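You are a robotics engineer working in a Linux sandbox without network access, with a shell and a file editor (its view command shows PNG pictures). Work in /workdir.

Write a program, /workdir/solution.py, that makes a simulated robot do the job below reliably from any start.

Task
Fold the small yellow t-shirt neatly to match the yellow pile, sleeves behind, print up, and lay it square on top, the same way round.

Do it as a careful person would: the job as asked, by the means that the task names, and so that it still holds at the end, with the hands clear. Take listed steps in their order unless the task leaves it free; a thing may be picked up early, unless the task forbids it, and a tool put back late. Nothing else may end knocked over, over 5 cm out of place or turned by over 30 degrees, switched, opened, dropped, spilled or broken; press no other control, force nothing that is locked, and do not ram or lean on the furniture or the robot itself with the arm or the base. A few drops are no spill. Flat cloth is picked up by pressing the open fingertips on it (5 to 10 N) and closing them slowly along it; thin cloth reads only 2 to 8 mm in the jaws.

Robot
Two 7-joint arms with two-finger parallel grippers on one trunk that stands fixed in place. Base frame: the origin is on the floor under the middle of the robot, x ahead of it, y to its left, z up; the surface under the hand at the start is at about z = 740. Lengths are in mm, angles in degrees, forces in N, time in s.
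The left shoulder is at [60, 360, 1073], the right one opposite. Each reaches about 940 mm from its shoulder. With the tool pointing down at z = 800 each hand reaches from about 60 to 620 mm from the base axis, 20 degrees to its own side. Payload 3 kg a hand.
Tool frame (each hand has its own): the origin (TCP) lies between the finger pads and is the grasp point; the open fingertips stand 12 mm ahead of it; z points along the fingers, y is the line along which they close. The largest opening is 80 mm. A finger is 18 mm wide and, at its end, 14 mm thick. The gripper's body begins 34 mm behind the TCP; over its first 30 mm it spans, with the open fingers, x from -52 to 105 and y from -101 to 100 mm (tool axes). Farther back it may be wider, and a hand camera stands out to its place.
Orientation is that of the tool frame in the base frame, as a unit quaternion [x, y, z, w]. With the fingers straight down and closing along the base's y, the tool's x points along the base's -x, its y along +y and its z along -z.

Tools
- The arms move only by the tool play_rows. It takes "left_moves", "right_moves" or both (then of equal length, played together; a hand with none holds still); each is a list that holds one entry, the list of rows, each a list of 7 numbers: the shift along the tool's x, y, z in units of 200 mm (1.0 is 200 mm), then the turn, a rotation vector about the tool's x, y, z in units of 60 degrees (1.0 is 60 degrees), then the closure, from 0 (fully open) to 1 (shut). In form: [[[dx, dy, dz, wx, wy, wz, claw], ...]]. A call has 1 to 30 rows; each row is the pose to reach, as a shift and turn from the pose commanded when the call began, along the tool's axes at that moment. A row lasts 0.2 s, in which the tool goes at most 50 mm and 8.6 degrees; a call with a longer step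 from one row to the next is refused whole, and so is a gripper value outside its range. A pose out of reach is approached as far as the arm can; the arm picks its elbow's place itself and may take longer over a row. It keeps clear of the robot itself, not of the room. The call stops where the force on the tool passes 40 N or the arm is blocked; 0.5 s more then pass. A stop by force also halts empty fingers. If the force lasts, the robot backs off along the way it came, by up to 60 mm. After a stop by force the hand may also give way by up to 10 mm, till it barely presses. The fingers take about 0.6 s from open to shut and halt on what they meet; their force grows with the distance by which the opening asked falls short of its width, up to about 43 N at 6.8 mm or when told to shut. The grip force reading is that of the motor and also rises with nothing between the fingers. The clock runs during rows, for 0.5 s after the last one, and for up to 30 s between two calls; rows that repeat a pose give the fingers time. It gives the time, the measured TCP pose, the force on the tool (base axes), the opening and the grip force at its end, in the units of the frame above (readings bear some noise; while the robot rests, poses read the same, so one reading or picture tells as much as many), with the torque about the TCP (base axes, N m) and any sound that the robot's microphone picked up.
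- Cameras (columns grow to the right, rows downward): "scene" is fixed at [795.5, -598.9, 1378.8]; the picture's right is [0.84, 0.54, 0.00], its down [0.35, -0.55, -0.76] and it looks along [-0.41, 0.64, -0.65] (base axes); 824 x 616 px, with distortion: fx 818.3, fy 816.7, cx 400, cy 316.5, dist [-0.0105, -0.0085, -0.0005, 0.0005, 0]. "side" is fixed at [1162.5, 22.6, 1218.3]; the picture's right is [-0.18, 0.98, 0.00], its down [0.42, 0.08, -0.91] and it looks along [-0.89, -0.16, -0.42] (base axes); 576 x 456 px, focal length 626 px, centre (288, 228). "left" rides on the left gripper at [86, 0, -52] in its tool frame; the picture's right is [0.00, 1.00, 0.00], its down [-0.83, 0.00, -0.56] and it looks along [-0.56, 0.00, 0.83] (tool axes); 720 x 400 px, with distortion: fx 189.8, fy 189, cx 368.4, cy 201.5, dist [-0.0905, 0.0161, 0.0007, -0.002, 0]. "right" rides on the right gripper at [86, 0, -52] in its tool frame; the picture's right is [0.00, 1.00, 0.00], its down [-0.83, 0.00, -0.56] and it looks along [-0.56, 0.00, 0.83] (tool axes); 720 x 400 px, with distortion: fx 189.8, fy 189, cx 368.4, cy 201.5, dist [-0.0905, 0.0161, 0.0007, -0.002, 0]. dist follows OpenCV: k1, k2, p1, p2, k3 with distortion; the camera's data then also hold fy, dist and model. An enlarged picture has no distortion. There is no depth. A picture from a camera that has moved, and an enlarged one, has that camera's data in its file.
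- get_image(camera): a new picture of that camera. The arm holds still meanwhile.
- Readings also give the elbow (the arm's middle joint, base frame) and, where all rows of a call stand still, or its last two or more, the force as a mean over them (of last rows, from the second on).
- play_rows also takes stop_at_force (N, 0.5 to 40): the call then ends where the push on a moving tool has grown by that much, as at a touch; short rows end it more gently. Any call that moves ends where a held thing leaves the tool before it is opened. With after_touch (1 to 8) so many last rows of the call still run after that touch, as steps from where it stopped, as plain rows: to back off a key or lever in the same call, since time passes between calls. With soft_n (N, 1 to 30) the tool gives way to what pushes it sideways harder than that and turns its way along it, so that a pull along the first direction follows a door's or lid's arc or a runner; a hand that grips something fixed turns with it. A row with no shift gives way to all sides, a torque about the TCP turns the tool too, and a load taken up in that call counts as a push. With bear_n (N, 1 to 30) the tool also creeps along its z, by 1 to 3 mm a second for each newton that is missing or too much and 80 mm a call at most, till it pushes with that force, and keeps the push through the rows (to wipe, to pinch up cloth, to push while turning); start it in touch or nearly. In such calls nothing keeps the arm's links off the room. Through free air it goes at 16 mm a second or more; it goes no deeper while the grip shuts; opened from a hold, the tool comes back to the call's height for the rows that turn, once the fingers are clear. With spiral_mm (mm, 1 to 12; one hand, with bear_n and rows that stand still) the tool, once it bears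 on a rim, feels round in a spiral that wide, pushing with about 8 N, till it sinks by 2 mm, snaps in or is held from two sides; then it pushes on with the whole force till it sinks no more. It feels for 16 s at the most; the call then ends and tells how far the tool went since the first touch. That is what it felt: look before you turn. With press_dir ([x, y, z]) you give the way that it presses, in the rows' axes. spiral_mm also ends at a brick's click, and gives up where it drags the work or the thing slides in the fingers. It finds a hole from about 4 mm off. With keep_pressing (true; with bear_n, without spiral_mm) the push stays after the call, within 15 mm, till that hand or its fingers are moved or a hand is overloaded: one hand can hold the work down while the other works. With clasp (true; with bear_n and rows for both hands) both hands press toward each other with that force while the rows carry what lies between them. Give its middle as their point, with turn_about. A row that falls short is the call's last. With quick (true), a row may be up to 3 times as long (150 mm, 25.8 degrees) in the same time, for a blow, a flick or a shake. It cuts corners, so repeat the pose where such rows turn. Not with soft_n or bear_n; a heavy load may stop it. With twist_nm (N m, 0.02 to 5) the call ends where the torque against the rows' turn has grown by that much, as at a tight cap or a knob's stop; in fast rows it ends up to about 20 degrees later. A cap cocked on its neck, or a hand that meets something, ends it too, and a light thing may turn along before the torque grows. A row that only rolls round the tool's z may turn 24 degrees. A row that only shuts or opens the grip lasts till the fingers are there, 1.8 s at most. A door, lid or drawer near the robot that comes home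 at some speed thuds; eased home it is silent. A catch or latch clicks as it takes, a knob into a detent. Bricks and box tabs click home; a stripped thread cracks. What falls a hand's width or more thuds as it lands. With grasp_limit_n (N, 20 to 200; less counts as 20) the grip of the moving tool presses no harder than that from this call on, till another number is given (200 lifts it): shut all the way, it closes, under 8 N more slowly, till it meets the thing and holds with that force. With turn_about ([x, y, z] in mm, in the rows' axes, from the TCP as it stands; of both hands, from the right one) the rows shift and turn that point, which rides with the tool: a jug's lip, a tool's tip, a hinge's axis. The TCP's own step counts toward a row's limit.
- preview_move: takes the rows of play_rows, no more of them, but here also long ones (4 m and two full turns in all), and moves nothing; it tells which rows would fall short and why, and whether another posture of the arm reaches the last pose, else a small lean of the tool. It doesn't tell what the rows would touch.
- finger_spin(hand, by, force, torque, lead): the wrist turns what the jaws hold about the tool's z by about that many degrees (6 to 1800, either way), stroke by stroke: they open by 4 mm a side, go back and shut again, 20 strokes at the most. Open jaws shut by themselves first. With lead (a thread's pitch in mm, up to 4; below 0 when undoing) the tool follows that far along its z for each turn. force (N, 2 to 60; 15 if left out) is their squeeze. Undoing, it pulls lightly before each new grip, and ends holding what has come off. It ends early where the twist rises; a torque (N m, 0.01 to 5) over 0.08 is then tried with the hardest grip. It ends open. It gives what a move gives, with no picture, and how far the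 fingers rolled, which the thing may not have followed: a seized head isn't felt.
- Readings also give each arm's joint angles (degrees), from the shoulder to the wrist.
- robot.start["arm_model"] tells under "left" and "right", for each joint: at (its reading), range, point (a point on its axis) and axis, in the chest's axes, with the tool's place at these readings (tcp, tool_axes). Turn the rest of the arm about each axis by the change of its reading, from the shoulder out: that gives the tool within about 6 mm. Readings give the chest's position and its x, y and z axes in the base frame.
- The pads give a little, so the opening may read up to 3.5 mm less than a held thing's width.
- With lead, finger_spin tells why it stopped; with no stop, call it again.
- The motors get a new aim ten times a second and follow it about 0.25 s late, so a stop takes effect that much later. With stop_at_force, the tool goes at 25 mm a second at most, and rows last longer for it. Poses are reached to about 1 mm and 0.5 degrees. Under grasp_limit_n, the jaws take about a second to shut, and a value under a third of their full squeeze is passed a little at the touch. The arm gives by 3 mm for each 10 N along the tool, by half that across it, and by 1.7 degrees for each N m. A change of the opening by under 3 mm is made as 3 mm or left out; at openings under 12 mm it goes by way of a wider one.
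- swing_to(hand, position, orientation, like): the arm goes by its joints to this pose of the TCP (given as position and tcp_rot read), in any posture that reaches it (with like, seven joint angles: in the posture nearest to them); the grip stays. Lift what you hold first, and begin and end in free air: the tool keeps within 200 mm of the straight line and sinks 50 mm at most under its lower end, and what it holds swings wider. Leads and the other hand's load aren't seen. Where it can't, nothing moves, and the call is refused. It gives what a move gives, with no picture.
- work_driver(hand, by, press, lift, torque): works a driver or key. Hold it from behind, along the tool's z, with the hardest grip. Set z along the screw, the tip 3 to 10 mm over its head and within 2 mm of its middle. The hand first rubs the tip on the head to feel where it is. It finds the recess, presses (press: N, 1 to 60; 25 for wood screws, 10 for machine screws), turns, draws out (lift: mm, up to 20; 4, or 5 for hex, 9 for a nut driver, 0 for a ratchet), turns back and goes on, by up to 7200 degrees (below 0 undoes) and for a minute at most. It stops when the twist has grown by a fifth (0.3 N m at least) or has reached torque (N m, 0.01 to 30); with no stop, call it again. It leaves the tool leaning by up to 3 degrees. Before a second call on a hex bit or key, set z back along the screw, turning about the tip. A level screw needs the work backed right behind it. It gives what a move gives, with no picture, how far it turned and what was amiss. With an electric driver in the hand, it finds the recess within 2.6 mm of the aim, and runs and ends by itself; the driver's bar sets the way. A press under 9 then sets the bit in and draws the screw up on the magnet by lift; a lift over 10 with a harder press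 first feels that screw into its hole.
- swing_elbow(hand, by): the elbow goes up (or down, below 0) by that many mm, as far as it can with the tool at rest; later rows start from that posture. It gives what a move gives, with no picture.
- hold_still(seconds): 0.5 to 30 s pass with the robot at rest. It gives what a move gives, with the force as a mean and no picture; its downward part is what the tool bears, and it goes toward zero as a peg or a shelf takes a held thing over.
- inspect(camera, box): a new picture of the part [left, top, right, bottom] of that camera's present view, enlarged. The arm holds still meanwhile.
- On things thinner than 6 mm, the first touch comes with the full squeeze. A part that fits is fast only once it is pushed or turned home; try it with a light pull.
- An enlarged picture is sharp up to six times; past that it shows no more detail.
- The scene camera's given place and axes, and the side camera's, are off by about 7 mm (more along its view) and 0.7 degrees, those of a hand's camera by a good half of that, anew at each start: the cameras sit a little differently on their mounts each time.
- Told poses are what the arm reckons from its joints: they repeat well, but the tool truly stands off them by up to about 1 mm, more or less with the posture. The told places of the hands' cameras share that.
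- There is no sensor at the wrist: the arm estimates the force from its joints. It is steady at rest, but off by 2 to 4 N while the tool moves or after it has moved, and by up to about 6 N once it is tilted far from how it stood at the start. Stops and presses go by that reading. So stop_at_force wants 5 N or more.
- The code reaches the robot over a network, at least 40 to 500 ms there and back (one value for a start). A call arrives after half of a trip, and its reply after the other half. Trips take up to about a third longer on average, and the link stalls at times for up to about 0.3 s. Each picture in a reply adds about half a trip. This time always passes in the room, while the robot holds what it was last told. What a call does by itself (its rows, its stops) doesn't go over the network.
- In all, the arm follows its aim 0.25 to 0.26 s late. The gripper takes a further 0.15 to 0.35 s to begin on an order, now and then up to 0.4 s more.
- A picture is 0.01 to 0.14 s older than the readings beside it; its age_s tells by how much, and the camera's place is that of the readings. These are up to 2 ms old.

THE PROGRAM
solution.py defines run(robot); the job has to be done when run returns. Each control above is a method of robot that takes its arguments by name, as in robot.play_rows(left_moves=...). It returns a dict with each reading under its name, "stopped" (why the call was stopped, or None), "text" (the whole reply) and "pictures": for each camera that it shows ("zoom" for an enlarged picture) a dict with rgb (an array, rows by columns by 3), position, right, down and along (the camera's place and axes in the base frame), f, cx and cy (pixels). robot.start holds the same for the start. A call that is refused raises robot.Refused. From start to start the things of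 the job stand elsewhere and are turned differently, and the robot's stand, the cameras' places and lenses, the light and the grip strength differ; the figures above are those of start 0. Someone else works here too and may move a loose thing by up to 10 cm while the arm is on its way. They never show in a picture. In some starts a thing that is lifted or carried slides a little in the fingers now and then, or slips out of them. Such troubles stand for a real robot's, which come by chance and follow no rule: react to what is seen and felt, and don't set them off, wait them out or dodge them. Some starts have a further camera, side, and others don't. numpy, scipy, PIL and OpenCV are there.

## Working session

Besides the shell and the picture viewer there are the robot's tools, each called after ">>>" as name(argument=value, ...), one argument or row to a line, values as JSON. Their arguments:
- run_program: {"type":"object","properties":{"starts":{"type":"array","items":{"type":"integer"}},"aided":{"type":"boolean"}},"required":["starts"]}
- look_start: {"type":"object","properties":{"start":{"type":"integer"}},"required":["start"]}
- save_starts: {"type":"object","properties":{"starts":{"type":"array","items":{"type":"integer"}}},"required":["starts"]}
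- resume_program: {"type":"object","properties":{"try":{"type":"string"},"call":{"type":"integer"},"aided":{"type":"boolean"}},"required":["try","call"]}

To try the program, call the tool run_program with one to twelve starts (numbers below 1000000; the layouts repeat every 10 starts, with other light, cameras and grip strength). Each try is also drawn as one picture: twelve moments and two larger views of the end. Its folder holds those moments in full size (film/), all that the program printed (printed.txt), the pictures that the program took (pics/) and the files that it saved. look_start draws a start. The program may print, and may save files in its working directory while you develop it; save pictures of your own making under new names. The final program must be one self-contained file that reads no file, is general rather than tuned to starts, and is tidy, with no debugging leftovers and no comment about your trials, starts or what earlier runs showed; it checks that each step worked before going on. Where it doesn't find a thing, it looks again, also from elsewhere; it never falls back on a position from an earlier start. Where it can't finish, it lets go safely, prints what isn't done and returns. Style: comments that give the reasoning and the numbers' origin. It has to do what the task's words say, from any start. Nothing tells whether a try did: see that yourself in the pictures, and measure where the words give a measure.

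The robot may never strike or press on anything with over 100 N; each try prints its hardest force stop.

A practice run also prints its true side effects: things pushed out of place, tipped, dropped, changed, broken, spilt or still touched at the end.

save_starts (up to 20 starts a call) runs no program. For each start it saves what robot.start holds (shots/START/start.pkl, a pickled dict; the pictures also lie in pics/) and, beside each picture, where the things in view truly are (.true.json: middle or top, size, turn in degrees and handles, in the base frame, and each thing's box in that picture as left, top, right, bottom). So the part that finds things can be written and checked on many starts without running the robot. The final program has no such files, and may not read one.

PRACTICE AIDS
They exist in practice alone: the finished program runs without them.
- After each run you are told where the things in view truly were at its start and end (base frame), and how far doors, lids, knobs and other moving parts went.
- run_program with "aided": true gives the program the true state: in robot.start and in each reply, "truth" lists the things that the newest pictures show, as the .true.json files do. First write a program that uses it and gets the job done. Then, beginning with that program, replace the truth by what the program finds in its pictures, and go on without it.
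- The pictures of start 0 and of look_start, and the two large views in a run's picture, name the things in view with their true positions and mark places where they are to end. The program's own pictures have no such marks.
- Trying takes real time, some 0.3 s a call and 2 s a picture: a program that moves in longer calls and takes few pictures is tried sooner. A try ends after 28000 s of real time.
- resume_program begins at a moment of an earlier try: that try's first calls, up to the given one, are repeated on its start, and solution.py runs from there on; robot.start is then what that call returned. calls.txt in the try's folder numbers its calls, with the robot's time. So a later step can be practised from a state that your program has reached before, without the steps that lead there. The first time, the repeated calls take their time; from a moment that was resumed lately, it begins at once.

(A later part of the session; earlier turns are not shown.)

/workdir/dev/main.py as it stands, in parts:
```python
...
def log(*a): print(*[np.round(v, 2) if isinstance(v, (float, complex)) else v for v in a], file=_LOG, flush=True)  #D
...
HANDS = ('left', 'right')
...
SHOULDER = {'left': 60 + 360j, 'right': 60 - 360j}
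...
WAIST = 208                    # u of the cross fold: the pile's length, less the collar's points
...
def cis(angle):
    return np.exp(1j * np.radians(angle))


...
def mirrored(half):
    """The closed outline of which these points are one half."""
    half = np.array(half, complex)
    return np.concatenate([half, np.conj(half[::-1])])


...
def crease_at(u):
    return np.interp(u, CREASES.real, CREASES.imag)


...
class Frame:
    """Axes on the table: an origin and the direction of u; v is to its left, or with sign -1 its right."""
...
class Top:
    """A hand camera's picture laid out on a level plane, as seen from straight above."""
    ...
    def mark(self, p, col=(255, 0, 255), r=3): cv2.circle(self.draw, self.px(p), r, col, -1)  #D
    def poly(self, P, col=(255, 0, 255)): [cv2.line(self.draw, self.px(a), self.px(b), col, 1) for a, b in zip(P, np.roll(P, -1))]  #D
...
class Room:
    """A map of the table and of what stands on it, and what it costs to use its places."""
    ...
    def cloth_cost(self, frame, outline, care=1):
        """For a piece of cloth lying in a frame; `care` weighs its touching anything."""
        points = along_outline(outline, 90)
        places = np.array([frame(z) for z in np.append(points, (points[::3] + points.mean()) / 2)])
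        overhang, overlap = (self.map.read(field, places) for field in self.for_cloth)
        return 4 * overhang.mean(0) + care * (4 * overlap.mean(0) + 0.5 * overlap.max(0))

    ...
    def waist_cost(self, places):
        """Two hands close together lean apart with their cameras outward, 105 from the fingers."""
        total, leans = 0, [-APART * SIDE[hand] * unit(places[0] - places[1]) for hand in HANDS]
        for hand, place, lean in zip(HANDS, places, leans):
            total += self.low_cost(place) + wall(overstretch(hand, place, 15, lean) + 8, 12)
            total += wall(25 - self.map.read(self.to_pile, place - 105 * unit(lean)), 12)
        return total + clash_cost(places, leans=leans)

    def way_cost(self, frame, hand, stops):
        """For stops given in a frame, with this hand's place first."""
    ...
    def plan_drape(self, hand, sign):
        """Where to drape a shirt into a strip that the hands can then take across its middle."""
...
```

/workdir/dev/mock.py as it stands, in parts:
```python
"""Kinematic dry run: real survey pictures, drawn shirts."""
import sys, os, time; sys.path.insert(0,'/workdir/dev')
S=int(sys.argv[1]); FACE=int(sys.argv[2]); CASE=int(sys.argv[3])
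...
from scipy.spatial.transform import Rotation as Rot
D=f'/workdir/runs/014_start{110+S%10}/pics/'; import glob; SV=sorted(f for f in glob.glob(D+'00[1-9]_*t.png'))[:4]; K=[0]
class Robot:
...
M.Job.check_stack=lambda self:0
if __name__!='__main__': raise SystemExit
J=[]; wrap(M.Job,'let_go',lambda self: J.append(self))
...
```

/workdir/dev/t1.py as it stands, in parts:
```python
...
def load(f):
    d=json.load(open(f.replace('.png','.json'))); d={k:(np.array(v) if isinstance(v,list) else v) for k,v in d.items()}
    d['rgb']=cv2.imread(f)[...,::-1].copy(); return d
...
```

View /workdir/w/m.png

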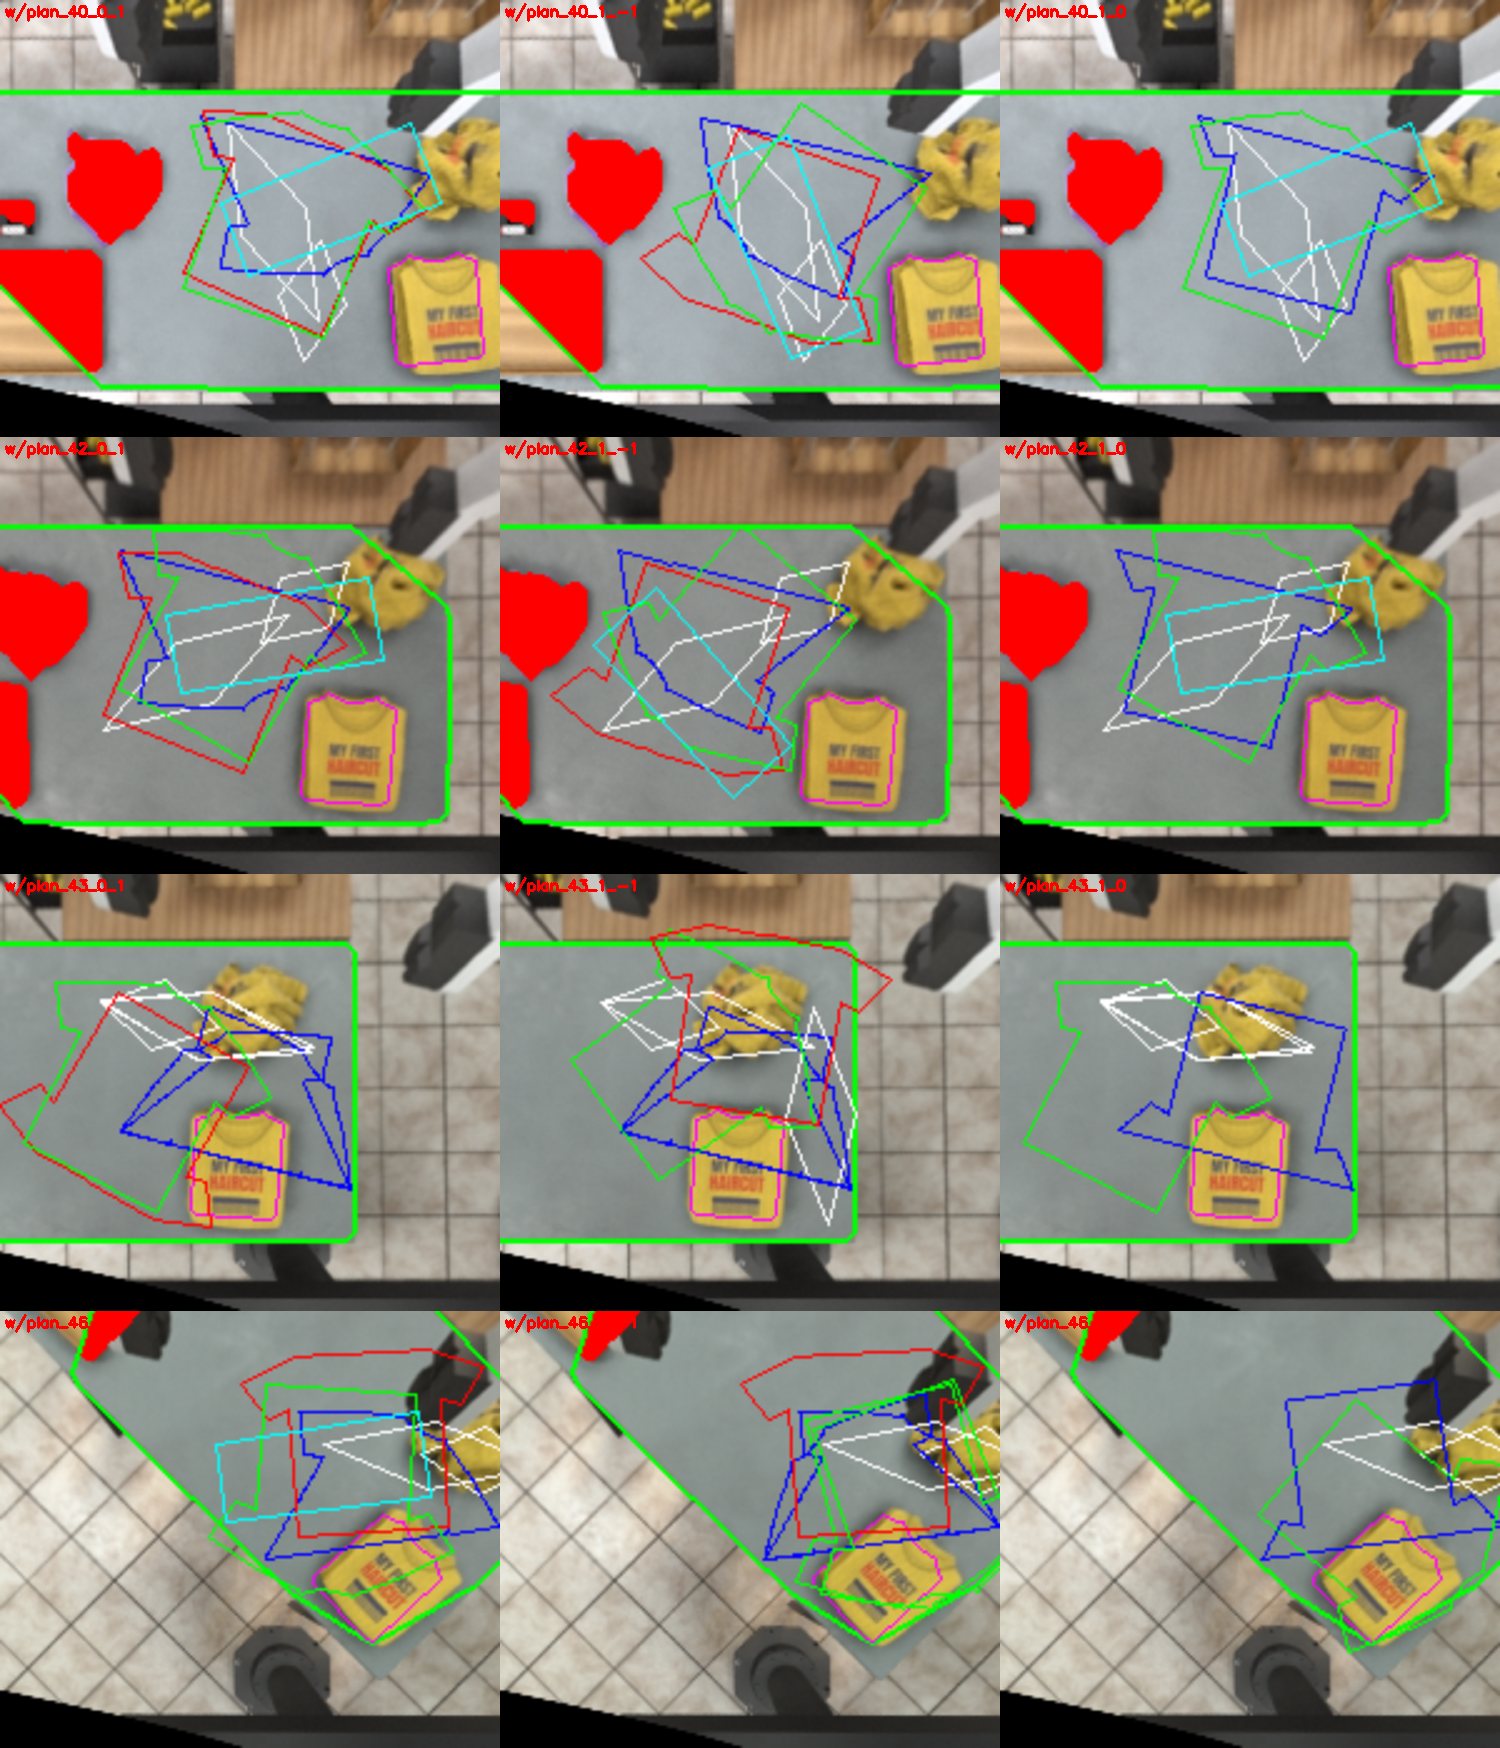

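```bash
cd /workdir; grep -E "page|CREASE|  end |plans" w/mock43/log.txt | head -24 | cut -c1-150; echo; grep -E "page|CREASE|  end |plans" w/mock46/log.txt | head -14| cut -c1-150; cat > dev/costs.py <<'EOF'
import sys,os,glob; sys.path.insert(0,'/workdir/dev'); os.chdir('/workdir/w')
import numpy as np, cv2, vis, main as M
from main import *
def room(L):
    D=f'/workdir/runs/017_start{170+L}/pics/'; P=[vis.load(f) for f in sorted(glob.glob(D+'00[1-9]_*t.png')+glob.glob(D+'01[0-2]_*t.png'))[:4]]
    l=[x for x in open(D+'../log.txt') if x.startswith('pile')][0].split(); pile=Frame(complex(l[1]),cis(float(l[2])))
    return Room([Top(p,650+150j,850,0,5) for p in P],pile,42)
def canvas(R):
    m=R.map; d=m.draw.copy(); d[R.to_things<0]=(255,0,0); d[abs(R.to_edge)<4]=(0,255,0)
    for h,c in zip(HANDS,[(255,255,255),(0,0,0)]):
        for r in (830,900): d[abs(abs(m.places-SHOULDER[h])-r)<2.5]=c
    m.draw=d; return d.copy()
if __name__=='__main__':
  out=[]
  for L in map(int,sys.argv[1:]):
    R=room(L); base=canvas(R); m=R.map
    def show(t): im=cv2.resize(m.draw[100:275,80:260,::-1],None,fx=2.2,fy=2.2); cv2.putText(im,t,(3,16),0,.6,(0,0,255),2); out.append(im); m.draw=base.copy()
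    for hand in HANDS:
      for sign in (1,-1):
        d=R.plan_drape(hand,sign); F=d.frame
        m.poly(F(mirrored([-13+82j,402+82j])-165j),(0,255,255)); m.mark(F(-165j),(0,255,255))
        mid=-2j*crease_at(WAIST)
        print(L,hand,sign,'%.1f'%d.cost,[round(float(R.way_cost(F,hand,[s])),1) for s in d.stops],'cloth %.1f waist %.1f'%(R.cloth_cost(F,mid+mirrored([-10+90j,400+85j]),4),R.waist_cost([F(WAIST+mid)+s*62j*F.axis for s in (-1,1)])))
        for s,c in zip(d.stops[0:3:2]+d.stops[-1:],[(255,0,0),(0,0,255),(255,0,255)]): [m.mark(z,c,2) for z in F(s.places)]
        show('%d %s %d %.1f'%(L,hand,sign,d.cost))
  cv2.imwrite('m.png',np.vstack([np.hstack(out[i:i+4]) for i in range(0,len(out),4)]))
EOF
python3 dev/costs.py 3 6 5
```

```text
  plans ends left [1, -1] [10.3, 18.2, 13.6, 19.7]
  end hem [749.+292.j 682. +29.j] flaw 0.89230233 cost 0.83 left print up True
  plans hem right [1] [17.9, 16.5]
  plans hem right [-1] [12.1, 13.4]
  end hem [749.+292.j 682. +29.j] flaw 0.89230233 cost 159770.35 right print up True
  end neck [661.+254.j 767.+454.j] flaw 1.07 cost 3087384218.45 left print up False
  end neck [661.+254.j 767.+454.j] flaw 1.07 cost 37.84 right print up False
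  end hem [344.+397.j 470.+635.j] flaw 0.53787816 cost 2665719945.94 left print up False
  end hem [344.+397.j 470.+635.j] flaw 0.53787816 cost 1.53 right print up False
  plans hem left [1] [12.1, 13.4]
  plans hem left [-1] [17.8, 16.4]
  end neck [661.+254.j 767.+454.j] flaw 1.07 cost 3087384218.45 left print up False
  end neck [661.+254.j 767.+454.j] flaw 1.07 cost 37.84 right print up False
  end hem [344.+397.j 470.+635.j] flaw 0.53787816 cost 2665719945.94 left print up False
  end hem [344.+397.j 470.+635.j] flaw 0.53787816 cost 1.53 right print up False
  plans hem left [1] [12.1, 13.4]
  plans hem left [-1] [17.8, 16.4]
  end neck [661.+254.j 767.+454.j] flaw 1.07 cost 3087384218.45 left print up False
  end neck [661.+254.j 767.+454.j] flaw 1.07 cost 37.84 right print up False
  end hem [344.+397.j 470.+635.j] flaw 0.53787816 cost 2665719945.94 left print up False
  end hem [344.+397.j 470.+635.j] flaw 0.53787816 cost 1.53 right print up False
  plans hem left [1] [12.1, 13.4]
  plans hem left [-1] [17.8, 16.4]
  end neck [661.+254.j 767.+454.j] flaw 1.07 cost 3087384218.45 left print up False

  plans ends left [1, -1] [8.1, 14.8, 10.8, 14.1]
  end hem [809.+114.j 847.-153.j] flaw 0.90055895 cost 1.08 left print up True
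  plans hem right [1] [14.4, 14.1]
  plans hem right [-1] [49.4, 33.3]
  end hem [809.+114.j 847.-153.j] flaw 0.90055895 cost 34480.47 right print up True
CREASE 1 shift (18.3+67.14j) flaws [1.4 0.  1.2 1.  4.8 1.8] band 33.0
CREASE -1 shift (38.76+42.51j) flaws [2.2 0.4 0.  2.2 3.  2.4] band 33.0
  end neck [375.-159.j 564.-262.j] flaw 0.85 cost 66.79 left print up True
  end neck [375.-159.j 564.-262.j] flaw 0.85 cost 60.1 right print up True
  end hem [597.+162.j 803. -10.j] flaw 0.60214967 cost 1.8 left print up True
  plans hem right [1] [14.4, 14.1]
  plans hem right [-1] [49.4, 33.3]
  end hem [597.+162.j 803. -10.j] flaw 0.60214967 cost 3526.83 right print up True
CREASE 1 shift (18.3+67.14j) flaws [1.4 0.  1.2 1.  4.8 1.8] band 33.0
3 left 1 10.6 [0.1, 0.1, 1.9, 0.1, 0.1, 4.9, 0.8] cloth 4.4 waist 3.5
3 left -1 13.7 [0.1, 0.1, 0.1, 0.1, 0.1, 1.2, 5.2] cloth 7.3 waist 1.0
3 right 1 12.1 [0.1, 0.0, 0.0, 0.0, 0.0, 3.5, 3.6] cloth 5.0 waist 3.4
3 right -1 36.6 [0.0, 0.0, 6.8, 0.0, 0.0, 3.4, 2.4] cloth 3.7 waist 23.6
6 left 1 16.3 [0.2, 0.1, 2.8, 0.1, 0.1, 3.1, 4.2] cloth 5.7 waist 3.3
6 left -1 9.5 [0.1, 0.1, 1.0, 0.3, 0.2, 1.5, 2.6] cloth 3.1 waist 2.7
6 right 1 4.1 [0.1, 0.0, 0.0, 0.0, 0.0, 1.3, 0.7] cloth 0.9 waist 2.5
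6 right -1 20.1 [0.0, 0.0, 3.0, 0.0, 0.0, 0.6, 4.2] cloth 3.1 waist 9.8
5 left 1 1.7 [0.2, 0.1, 0.1, 0.1, 0.1, 0.4, 0.5] cloth 0.5 waist 0.6
5 left -1 1.7 [0.1, 0.1, 0.7, 0.2, 0.1, 0.1, 0.5] cloth 0.1 waist 0.4
5 right 1 1.7 [0.0, 0.0, 0.1, 0.0, 0.0, 0.1, 0.2] cloth 0.1 waist 1.3
5 right -1 5.2 [0.0, 0.0, 0.9, 0.0, 0.0, 0.3, 1.2] cloth 0.6 waist 2.4
```

View /workdir/w/m.png

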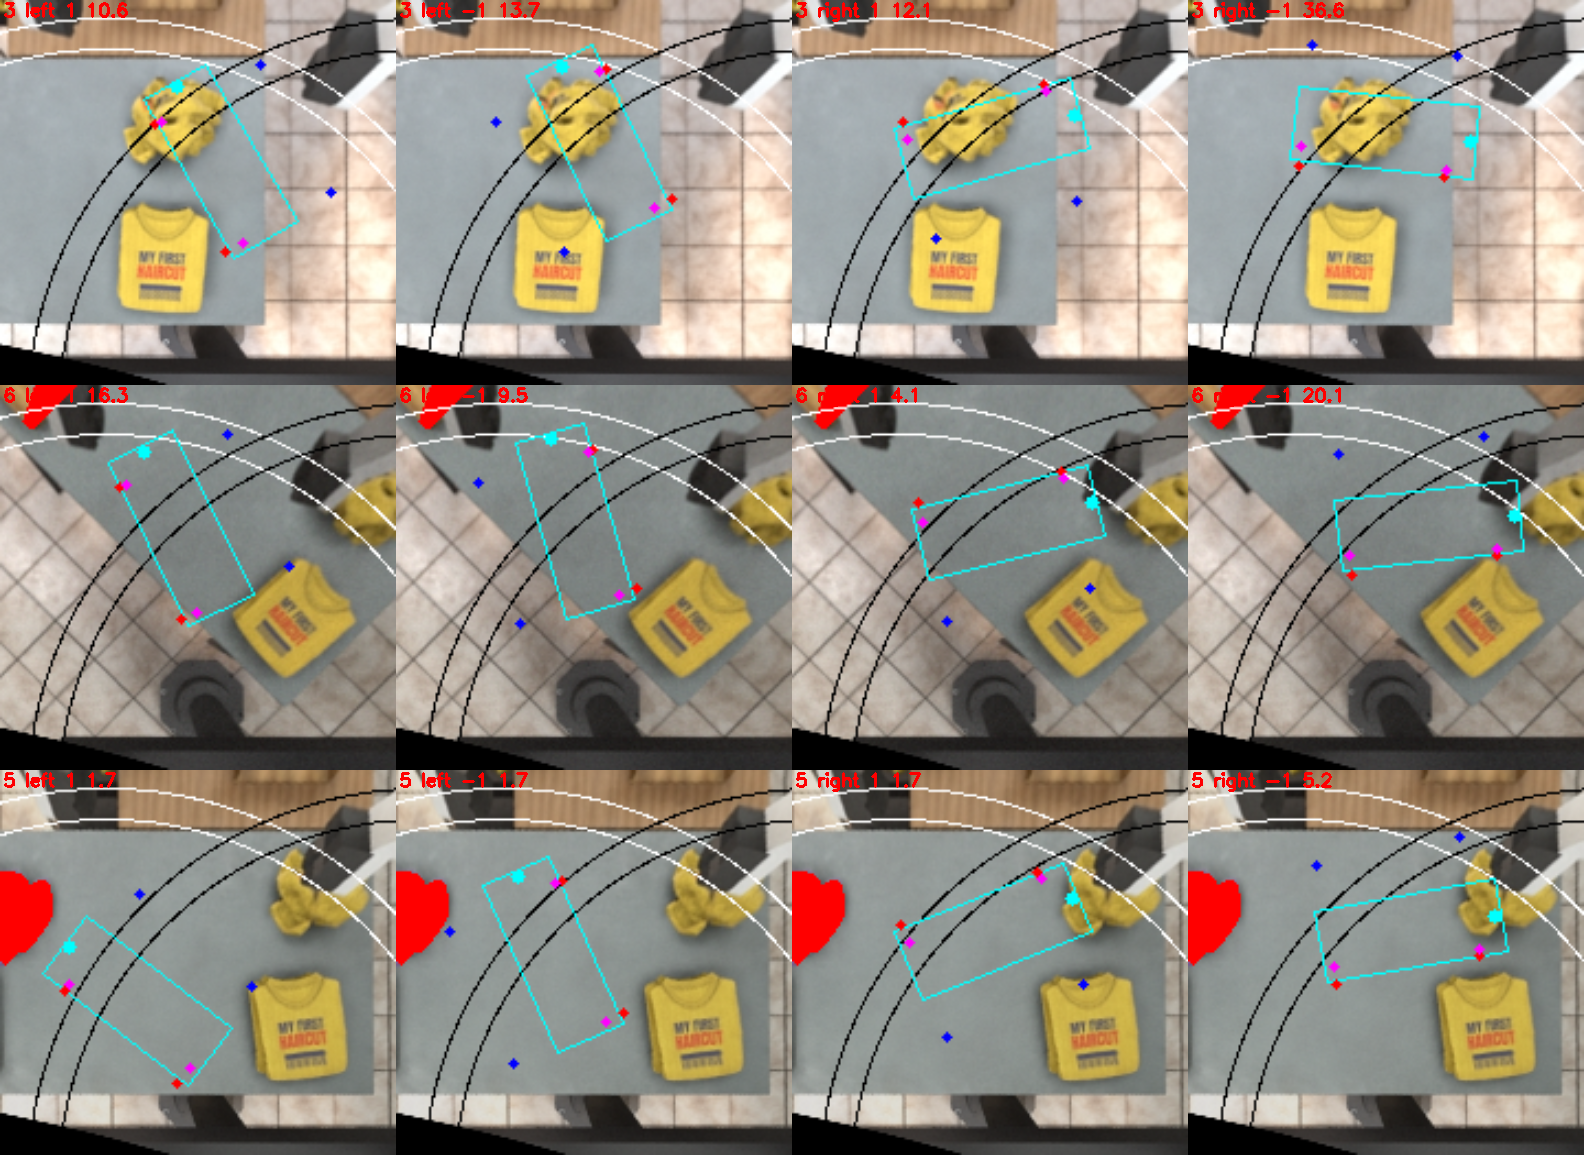

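```bash
cd /workdir; wc -l dev/main.py; sed -n 1,420p dev/main.py
```

```text
1403 dev/main.py
"""Fold the yellow t-shirt like those on the yellow pile and lay it on top of them.

1. Open it out.  What hangs lowest from any grip is a corner, so a few regrasps end with
   two opposite corners in the hands.  Laid down by these, the shirt shows its shoulders or
   its hem.  Hung by the shoulders and then by the hem, it comes to lie flat, print up.
2. Fold the sides.  Pinched at both ends of one lengthwise fold and draped to and fro, it
   becomes a strip with the print up and both sleeves behind.
3. Fold it in half.  Picked up across its middle and trailed onto the pile, the hem half
   ends under the collar half.
Each step ends with a look, and what is seen decides the next one.

Places on the table are complex numbers x + iy, directions are complex numbers of length 1,
and heights count from the table top.  Lengths are in mm, angles in degrees.
"""
from collections import namedtuple

import cv2
import numpy as np
from scipy import ndimage
from scipy.optimize import least_squares
from scipy.spatial.transform import Rotation
import os, re, time  #D
np.set_printoptions(precision=1, suppress=True, linewidth=220)  #D
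_LOG = open('log.txt', 'w'); _N = [0]  #D
START = int((re.findall(r'start(\d+)', os.getcwd()) or [0])[-1])  #D
def log(*a): print(*[np.round(v, 2) if isinstance(v, (float, complex)) else v for v in a], file=_LOG, flush=True)  #D
def save(name, rgb): _N[0] += 1; cv2.imwrite('v%02d_%s.jpg' % (_N[0], name), np.ascontiguousarray(rgb[..., ::-1]))  #D

# The robot, from its description.
HANDS = ('left', 'right')
OTHER = {'left': 'right', 'right': 'left'}
SIDE = {'left': 1, 'right': -1}
SHOULDER = {'left': 60 + 360j, 'right': 60 - 360j}
TABLE = 740.0
SHOULDER_HEIGHT = 1073.0 - TABLE
CAMERA_AT = np.array([86.0, 0.0, -52.0])
CAMERA_AXES = np.array([[0, 1, 0], [-0.826, 0, -0.563], [-0.563, 0, 0.826]])
# Distance from shoulder to wrist within which the elbow keeps off the ends of its range.
STRETCH = (225, 707)
# Turn of the hand against the arm's direction that the last joint allows, less 15 degrees.
YAW_RANGE = {'left': (-194, 104), 'right': (-104, 194)}

# The shirt's measures as u + iv: u runs from the back of the neck to the hem, v across.
COLLAR, SHOULDER_SEAM = -13 + 51j, 28 + 135j
SLEEVE_TIP, CUFF_END, ARMPIT, HEM_CORNER = 90 + 245j, 163 + 192j, 150 + 152j, 402 + 150j
BAND = 122                     # u of the middle of the print's red line
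# Where the lengthwise folds lie, at the u where they are held.  The strip spreads by about 20
# on its way to the pile, most at the hem, so it is made that much narrower than the pile.
CREASES = np.array([50 + 85j, 382 + 78j])
# Where the cloth leaves fingers that hold an end: 20 in from its rim, and what the pinch takes up.
GRIPS = {'neck': 57 + 116j, 'hem': HEM_CORNER - 30 - 16j}
WAIST = 208                    # u of the cross fold: the pile's length, less the collar's points
# A folded shirt of the pile, about its middle: its red line, its size and its thickness.
PILE_BAND, PILE_LENGTH, PILE_WIDTH, LAYER = 27, 222, 183, 21

APART = 16                     # lean by which two hands make room for each other's wrists
FEASIBLE = 7                   # a plan that costs more breaks a limit of the arms or the table
TIME_LIMIT = 1500              # s; no new attempt is begun after this
TIME_LIMIT = 380  #D


class Mishap(Exception):
    """A step didn't work out; the shirt is opened out anew."""


class Lost(Mishap):
    """No part of the shirt shows beside the pile."""


# ---------------------------------------------------------------------------- geometry

def cis(angle):
    return np.exp(1j * np.radians(angle))


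def deg(z):
    return np.angle(z, deg=True)


def unit(z):
    return z / (np.abs(z) + 1e-9)


def dot(a, b):
    return (a * np.conj(b)).real


def mirrored(half):
    """The closed outline of which these points are one half."""
    half = np.array(half, complex)
    return np.concatenate([half, np.conj(half[::-1])])


def pair(place):
    return np.array([place, np.conj(place)])


def convex_hull(places):
    return cv2.convexHull(np.float32(np.column_stack([places.real, places.imag])))[:, 0] @ [1, 1j]


def along_outline(corners, step):
    return np.concatenate([np.linspace(a, b, int(abs(b - a) / step) + 1, endpoint=False)
                           for a, b in zip(corners, np.roll(corners, -1))])


def crease_at(u):
    return np.interp(u, CREASES.real, CREASES.imag)


def clipped(points, least=-np.inf, most=np.inf):
    return np.real(points) + 1j * np.clip(np.imag(points), least, most)


FLAT = mirrored([-2 + 15j, -5 + 36j, COLLAR, -5 + 59j, SHOULDER_SEAM, SLEEVE_TIP, CUFF_END, ARMPIT, HEM_CORNER])
FOLDED = mirrored([-95 + 15j, -108 + 49j, -99 + 58j, -87 + 88j, 97 + 87j, 107 + 76j])


class Frame:
    """Axes on the table: an origin and the direction of u; v is to its left, or with sign -1 its right."""

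    def __init__(self, origin, axis, sign=1):
        self.origin, self.axis, self.sign = origin, axis, sign

    def __call__(self, local):
        return self.origin + self.axis * (local if self.sign > 0 else np.conj(local))

    def way(self, local):
        return self(local) - self.origin

    def local(self, place):
        local = (place - self.origin) / self.axis
        return local if self.sign > 0 else np.conj(local)


# ---------------------------------------------------------------------------- the arms

def tool_axes(yaw, lean):
    """Fingers down and turned by yaw, then pointing toward `lean` by its length in degrees.

    They close along i * cis(yaw), and the camera is on the side -cis(yaw).
    """
    tilt = Rotation.from_rotvec([lean.imag, -lean.real, 0], degrees=True)
    return (tilt * Rotation.from_euler('z', yaw, degrees=True)).as_matrix() @ np.diag([-1.0, 1, -1])


def stretch(hand, place, height, lean):
    """Distance from shoulder to wrist; the wrist is 207 behind the TCP and 88 off its axis."""
    tilt = np.radians(np.abs(lean))
    level, up = np.sin(tilt) * unit(lean), -np.cos(tilt)
    away, rise = SHOULDER[hand] - place + 207 * level, SHOULDER_HEIGHT - height + 207 * up
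    axial = dot(away, level) + rise * up
    return np.hypot(axial, np.sqrt(np.abs(away) ** 2 + rise ** 2 - axial ** 2) - 88)


def overstretch(hand, place, height, lean):
    length = stretch(hand, place, height, lean)
    return np.maximum(length - STRETCH[1], STRETCH[0] - length)


def allowed_yaw(hand, place, yaw):
    return np.clip(yaw, *(deg(place - SHOULDER[hand]) + np.array(YAW_RANGE[hand])))


# A way point of two hands that hold the cloth between them; speed is in mm a row.
Stop = namedtuple('Stop', 'places heights lean gap speed', defaults=(0, 0, 25))


def to(place=np.nan, height=np.nan, yaw=np.nan, lean=np.nan, gap=np.nan):
    """A way point of one hand; what is left out stays as it is."""
    return np.array([place, height, yaw, lean, gap], complex)


def balls(hand, place, height, lean, yaw=None):
    """An arm with its elbow up, as balls (place, height, radius) that include a margin.

    The forearm bulges to its left at the wrist.  With a yaw, the gripper's body is added.
    """
    tilt = np.radians(np.abs(lean))
    back, up = -np.sin(tilt) * unit(lean), np.cos(tilt)
    out = unit(place + 207 * back - SHOULDER[hand])
    wrist, level = place + 207 * back - 88 * out, height + 207 * up + 88 * dot(back, out)
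    forearm, rise = 0.75 * (SHOULDER[hand] - wrist), 630 - level
    parts = [(place + 110 * back, height + 110 * up, 66), (place + 237 * back, height + 237 * up, 50),
             (wrist, level, 84), (wrist + 36j * out, level, 84),
             (wrist + 36j * out + 0.3 * forearm, level + 0.3 * rise, 66), (wrist + 0.6 * forearm, level + 0.6 * rise, 60)]
    if yaw is not None:
        parts += [(place + 60 * back + cis(yaw) * side, height + 60 * up, 45) for side in (70j, -70j, -80)]
    return parts


def clearance(left, right):
    """Room between the two arms; each is given by the arguments of `balls`."""
    return np.min([np.hypot(np.abs(a - b), height_a - height_b) - radius_a - radius_b
                   for a, height_a, radius_a in balls('left', *left)
                   for b, height_b, radius_b in balls('right', *right)], axis=0)


def parked(hand):
    """Out of the other arm's way and above all that stands on the table."""
    return to(SHOULDER[hand] + 450 * cis(55 * SIDE[hand]), 330, 55 * SIDE[hand], 0)


def within_reach(hand, place):
    return SHOULDER[hand] + unit(place - SHOULDER[hand]) * np.clip(abs(place - SHOULDER[hand]), 380, 820)


def viewing(hand, target, height):
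    """The pose that has the camera over the target, or as near to that as the arm gets."""
    distance, outward = abs(target - SHOULDER[hand]), unit(target - SHOULDER[hand])
    radius = np.clip(distance, 300, 560)
    # The fingers hide the far rim of the picture, so its middle aims 17 degrees past the
    # target; the camera itself looks 34 degrees ahead of the fingers.
    lean = (np.degrees(np.arctan2(distance - radius, height)) - 17) * outward
    x, y, z = tool_axes(deg(outward), lean) @ CAMERA_AT
    return to(SHOULDER[hand] + radius * outward - complex(x, y), height - z, deg(outward), lean, 80)


class Arms:
    """Plays way points as rows and keeps track of the commanded poses and of what is held."""

    def __init__(self, robot):
        self.robot, self.reading = robot, robot.start
        if 't' not in self.reading: self.reading = robot.hold_still(seconds=.5)  #D
        self.pose, self.axes, self.holding = {}, {}, set()
        for hand in HANDS:
            self.pose[hand] = to(yaw=0, gap=self.reading[hand + '_width'])
            self.pose[hand][2] = deg(complex(*self.reading[hand + '_position'][:2]) - SHOULDER[hand]) + SIDE[hand] * self.reading[hand + '_joint angles'][6]  #D
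            self.take_reading(hand)

    def place(self, hand):
        return self.pose[hand][0]

    def height(self, hand):
        return self.pose[hand][1].real

    def yaw(self, hand):
        return self.pose[hand][2].real

    def has_cloth(self, hand):
        """Shut on nothing the jaws read 0, on one layer 2 mm."""
        return self.reading[hand + '_width'] > 1

    def take_stock(self):
        """After a call that broke off, go by what the jaws read."""
        self.holding = {hand for hand in HANDS if 1 < self.reading[hand + '_width'] < 25}
        for hand in HANDS:
            self.pose[hand][4] = 0 if hand in self.holding else max(40, self.reading[hand + '_width'])

    def take_reading(self, hand):
        x, y, z = self.reading[hand + '_position']
        axes = Rotation.from_quat(self.reading[hand + '_tcp_rot']).as_matrix()
        lean = unit(complex(*axes[:2, 2])) * np.degrees(np.arccos(min(1, -axes[2, 2])))
        upright = tool_axes(0, lean).T @ axes
        yaw = self.yaw(hand) + deg(complex(upright[0, 0], -upright[1, 0]) / cis(self.yaw(hand)))
        self.pose[hand] = to(complex(x, y), z - TABLE, yaw, lean, self.pose[hand][4])
        self.axes[hand] = axes

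    @staticmethod
    def reachable_axes(hand, pose):
        """The pose's axes, leaning out or in by as much as it takes to reach its place."""
        place, height, yaw, lean = pose[0], pose[1].real, pose[2].real, pose[3]
        far = stretch(hand, place, height, lean) > np.mean(STRETCH)
        leans = lean + (1 if far else -1) * unit(place - SHOULDER[hand]) * np.arange(90)
        # Near the table the hand's body, 105 from its axis, limits the lean.
        leans = leans[np.abs(leans) <= max(abs(lean), min(60, 28 + height / 4))]
        lean = leans[np.argmin(np.maximum(overstretch(hand, place, height, leans), 0))]
        return tool_axes(allowed_yaw(hand, place, yaw), lean)

    def steps(self, ways, speeds):
        """Cut the ways into steps that a row allows (50 mm and 8.6 degrees), both hands abreast."""
        pose, axes, steps = dict(self.pose), dict(self.axes), []
        for k in range(max(map(len, ways.values()))):
            start = dict(pose)
            goal = {hand: np.where(np.isnan(way[k]), pose[hand], way[k]) if k < len(way) else pose[hand]
                    for hand, way in ways.items()}
            change = np.abs([goal[hand] - pose[hand] for hand in ways])
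            if change.max() < 1.2:
                continue
            count = np.ceil(max(np.hypot(change[:, 0], change[:, 1]).max() / speeds[min(k, len(speeds) - 1)],
                                np.hypot(change[:, 2], change[:, 3]).max() / 8, 1))
            for progress in np.arange(1, count + 1) / count:
                aim = {hand: self.between(hand, start[hand], goal[hand], progress) for hand in ways}
                turn = {hand: Rotation.from_matrix(axes[hand].T @ self.reachable_axes(hand, aim[hand]))
                        for hand in ways}
                parts = int(max(max(np.degrees(turn[hand].magnitude()) / 8.4,
                                    np.linalg.norm((aim[hand] - pose[hand])[:2]) / 49.8) for hand in ways)) + 1
                for share in np.arange(1, parts + 1) / parts:
                    steps.append({hand: (pose[hand] + share * (aim[hand] - pose[hand]),
                                         axes[hand] @ Rotation.from_rotvec(share * turn[hand].as_rotvec()).as_matrix())
                                  for hand in ways})
                for hand in ways:
                    pose[hand], axes[hand] = steps[-1][hand]
        return steps

    def between(self, hand, start, goal, progress):
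        """A pose on the straight line; a hand that moves alone bends it round its shoulder."""
        pose = start + progress * (goal - start)
        if len(self.holding) < 2:
            away = np.array([start[0], goal[0], pose[0]]) - SHOULDER[hand]
            pose[0] = SHOULDER[hand] + unit(away[2]) * max(abs(away[2]), min(430, *np.abs(away[:2])))
        return pose

    def would_meet(self, steps):
        """Whether these steps leave the arms no room, and less than they have now."""
        poses = [self.pose]
        for step in steps:
            poses.append({hand: step[hand][0] if hand in step else poses[-1][hand] for hand in HANDS})
        poses = [np.array([pose[hand] for pose in poses]).T for hand in HANDS]
        room = clearance(*[(pose[0], pose[1].real, pose[3], pose[2].real) for pose in poses])
        if room.min() < 25: log('   room', room.min(), room.argmin(), len(room))  #D
        return room.min() < min(0, room[0] - 5)

    def row(self, hand, pose, axes):
        change = pose - self.pose[hand]
        shift = self.axes[hand].T @ [change[0].real, change[0].imag, change[1].real]
        turn = Rotation.from_matrix(self.axes[hand].T @ axes).as_rotvec(degrees=True)
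        return [float(v) for v in (*shift / 200, *turn / 60, np.clip(1 - pose[4].real / 80, 0, 1))]

    def feel_down(self, hand, height):
        """Sink toward a height until the fingers meet something."""
        steps = self.steps({hand: [to(height=height)]}, (6,))
        self.reading = self.robot.play_rows(
            stop_at_force=6, **{hand + '_moves': [[self.row(hand, *step[hand]) for step in steps]]})
        self.take_reading(hand)
        log('  felt', self.height(hand), self.reading['stopped'], self.reading[hand + '_wrist_force'])  #D

    def move(self, speeds=(48,), **ways):
        """Lead each hand through its way points; speeds are in mm a row, one for each leg.

        Hands that would meet on the way go one after the other, if possible in the order given.
        """
        steps = self.steps(ways, speeds)
        if steps and self.would_meet(steps):
            if len(ways) == 2 and len(self.holding) < 2:
                for order in (list(ways), list(ways)[::-1]):
                    if not self.would_meet([step for hand in order for step in self.steps({hand: ways[hand]}, speeds)]):
                        for hand in order:
                            self.move(speeds, **{hand: ways[hand]})
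                        return
            raise Mishap('the arms would meet')
        for first in range(0, len(steps), 30):
            for hand in ways:
                self.raise_elbow(hand)
            chunk = steps[first:first + 30]
            self.reading = self.robot.play_rows(
                **{hand + '_moves': [[self.row(hand, *step[hand]) for step in chunk]] for hand in ways})
            for hand in ways:
                self.pose[hand], self.axes[hand] = chunk[-1][hand]
            log('  t=%.1f (%d rows)' % (self.reading['t'], len(chunk)), *[f"{h[0].upper()} {np.round(self.reading[h + '_position'])} y{self.yaw(h):.0f} w{self.reading[h + '_width']} F{np.round(self.reading[h + '_wrist_force']).astype(int).tolist()} j3 {self.reading[h + '_joint angles'][2]:.0f} e{((complex(*self.reading[h + '_elbow'][:2]) - SHOULDER[h]) / unit(self.place(h) - SHOULDER[h])).imag:.0f}" for h in ways])  #D
            self.settle(ways)

    def settle(self, hands):
        """Check that these hands are where they were sent, and still hold what they held."""
        trouble = self.reading['stopped']
        if self.reading['t'] > TIME_LIMIT + 40: raise SystemExit  #D
        for hand in hands:
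            x, y, z = self.reading[hand + '_position']
            miss = np.hypot(abs(complex(x, y) - self.place(hand)), z - TABLE - self.height(hand))
            if miss > 4: log('   MISS', hand, miss, self.pose[hand])  #D
            if miss > 4 or self.reading['stopped']:
                self.take_reading(hand)
            if miss > 25:
                trouble = trouble or f'the {hand} arm fell short'
            if self.pose[hand][4].real > 10:
                self.holding.discard(hand)
        if trouble: log('   TEXT', [l for l in self.reading['text'].split('\n') if not l.startswith(('left_', 'right_', 'chest', 't:'))])  #D
        for hand in [hand for hand in self.holding if not self.has_cloth(hand)]:
            self.holding.discard(hand)
            trouble = f'the cloth slipped out of the {hand} hand'
        if trouble:
            raise Mishap(trouble)

    def raise_elbow(self, hand):
        """Row by row an elbow wanders sideways, until the arm is in its own way."""
        elbow = complex(*self.reading[hand + '_elbow'][:2]) - SHOULDER[hand]
        wrist = self.place(hand) - 207 * complex(*self.axes[hand][:2, 2]) - SHOULDER[hand]
        if abs(dot(elbow, 1j * unit(wrist))) > 120 and self.height(hand) > 25:
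            self.reading = self.robot.swing_elbow(hand=hand, by=200)
            log('  t=%.1f ELBOW' % self.reading['t'], hand, dot(elbow, 1j * unit(wrist)), dot(complex(*self.reading[hand + '_elbow'][:2]) - SHOULDER[hand], 1j * unit(wrist)), self.reading[hand + '_position'], self.reading['stopped'])  #D

    def approach(self, goals, fresh=False):
        """Ways for empty hands, up and over to poses well above the table, in the order given.

        An arm whose third joint has wound up (or that has far to turn, or is wanted `fresh`) is
        swung there at once, into a plain posture.
        """
        ways = {}
        for hand, goal in goals.items():
            if fresh or abs(self.reading[hand + '_joint angles'][2]) > 42 or abs(goal[2] - self.yaw(hand)) > 125:
                self.move(**ways, **{hand: [self.rise(hand)]})
                ways = {arrived: [to(), to()] for arrived in ways}
                self.swing(hand, np.where(np.isnan(goal), self.pose[hand], goal))
            ways[hand] = [self.rise(hand), goal]
        return ways

    def swing(self, hand, goal):
        place, bearing = goal[0], deg(goal[0] - SHOULDER[hand])
        yaw = allowed_yaw(hand, place, goal[2].real)
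        try:
            self.reading = self.robot.swing_to(
                hand=hand, position=[place.real, place.imag, TABLE + goal[1].real],
                orientation=Rotation.from_matrix(self.reachable_axes(hand, goal)).as_quat().tolist(),
                like=[-SIDE[hand] * bearing, 0, 0, 125, 0, 55, SIDE[hand] * (yaw - bearing)])
        except self.robot.Refused as refusal:
            log('  SWING REFUSED', refusal)  #D
            return
        self.pose[hand][2] = yaw
        self.take_reading(hand)
        log('  t=%.1f swing' % self.reading['t'], hand, self.reading[hand + '_position'], self.reading[hand + '_joint angles'], self.reading['stopped'])  #D
        if self.reading['stopped']:
            raise Mishap(self.reading['stopped'])

    def carry(self, stops, apart=0, loose=0):
        """Move both hands with the cloth between them; they turn with the line that joins them.

        Stops have the left hand first.  `apart` leans the wrists away from each other.  The way
        through the first `loose` stops may bend to give the arms room.
        """
        places = np.array([self.place(hand) for hand in HANDS])
```

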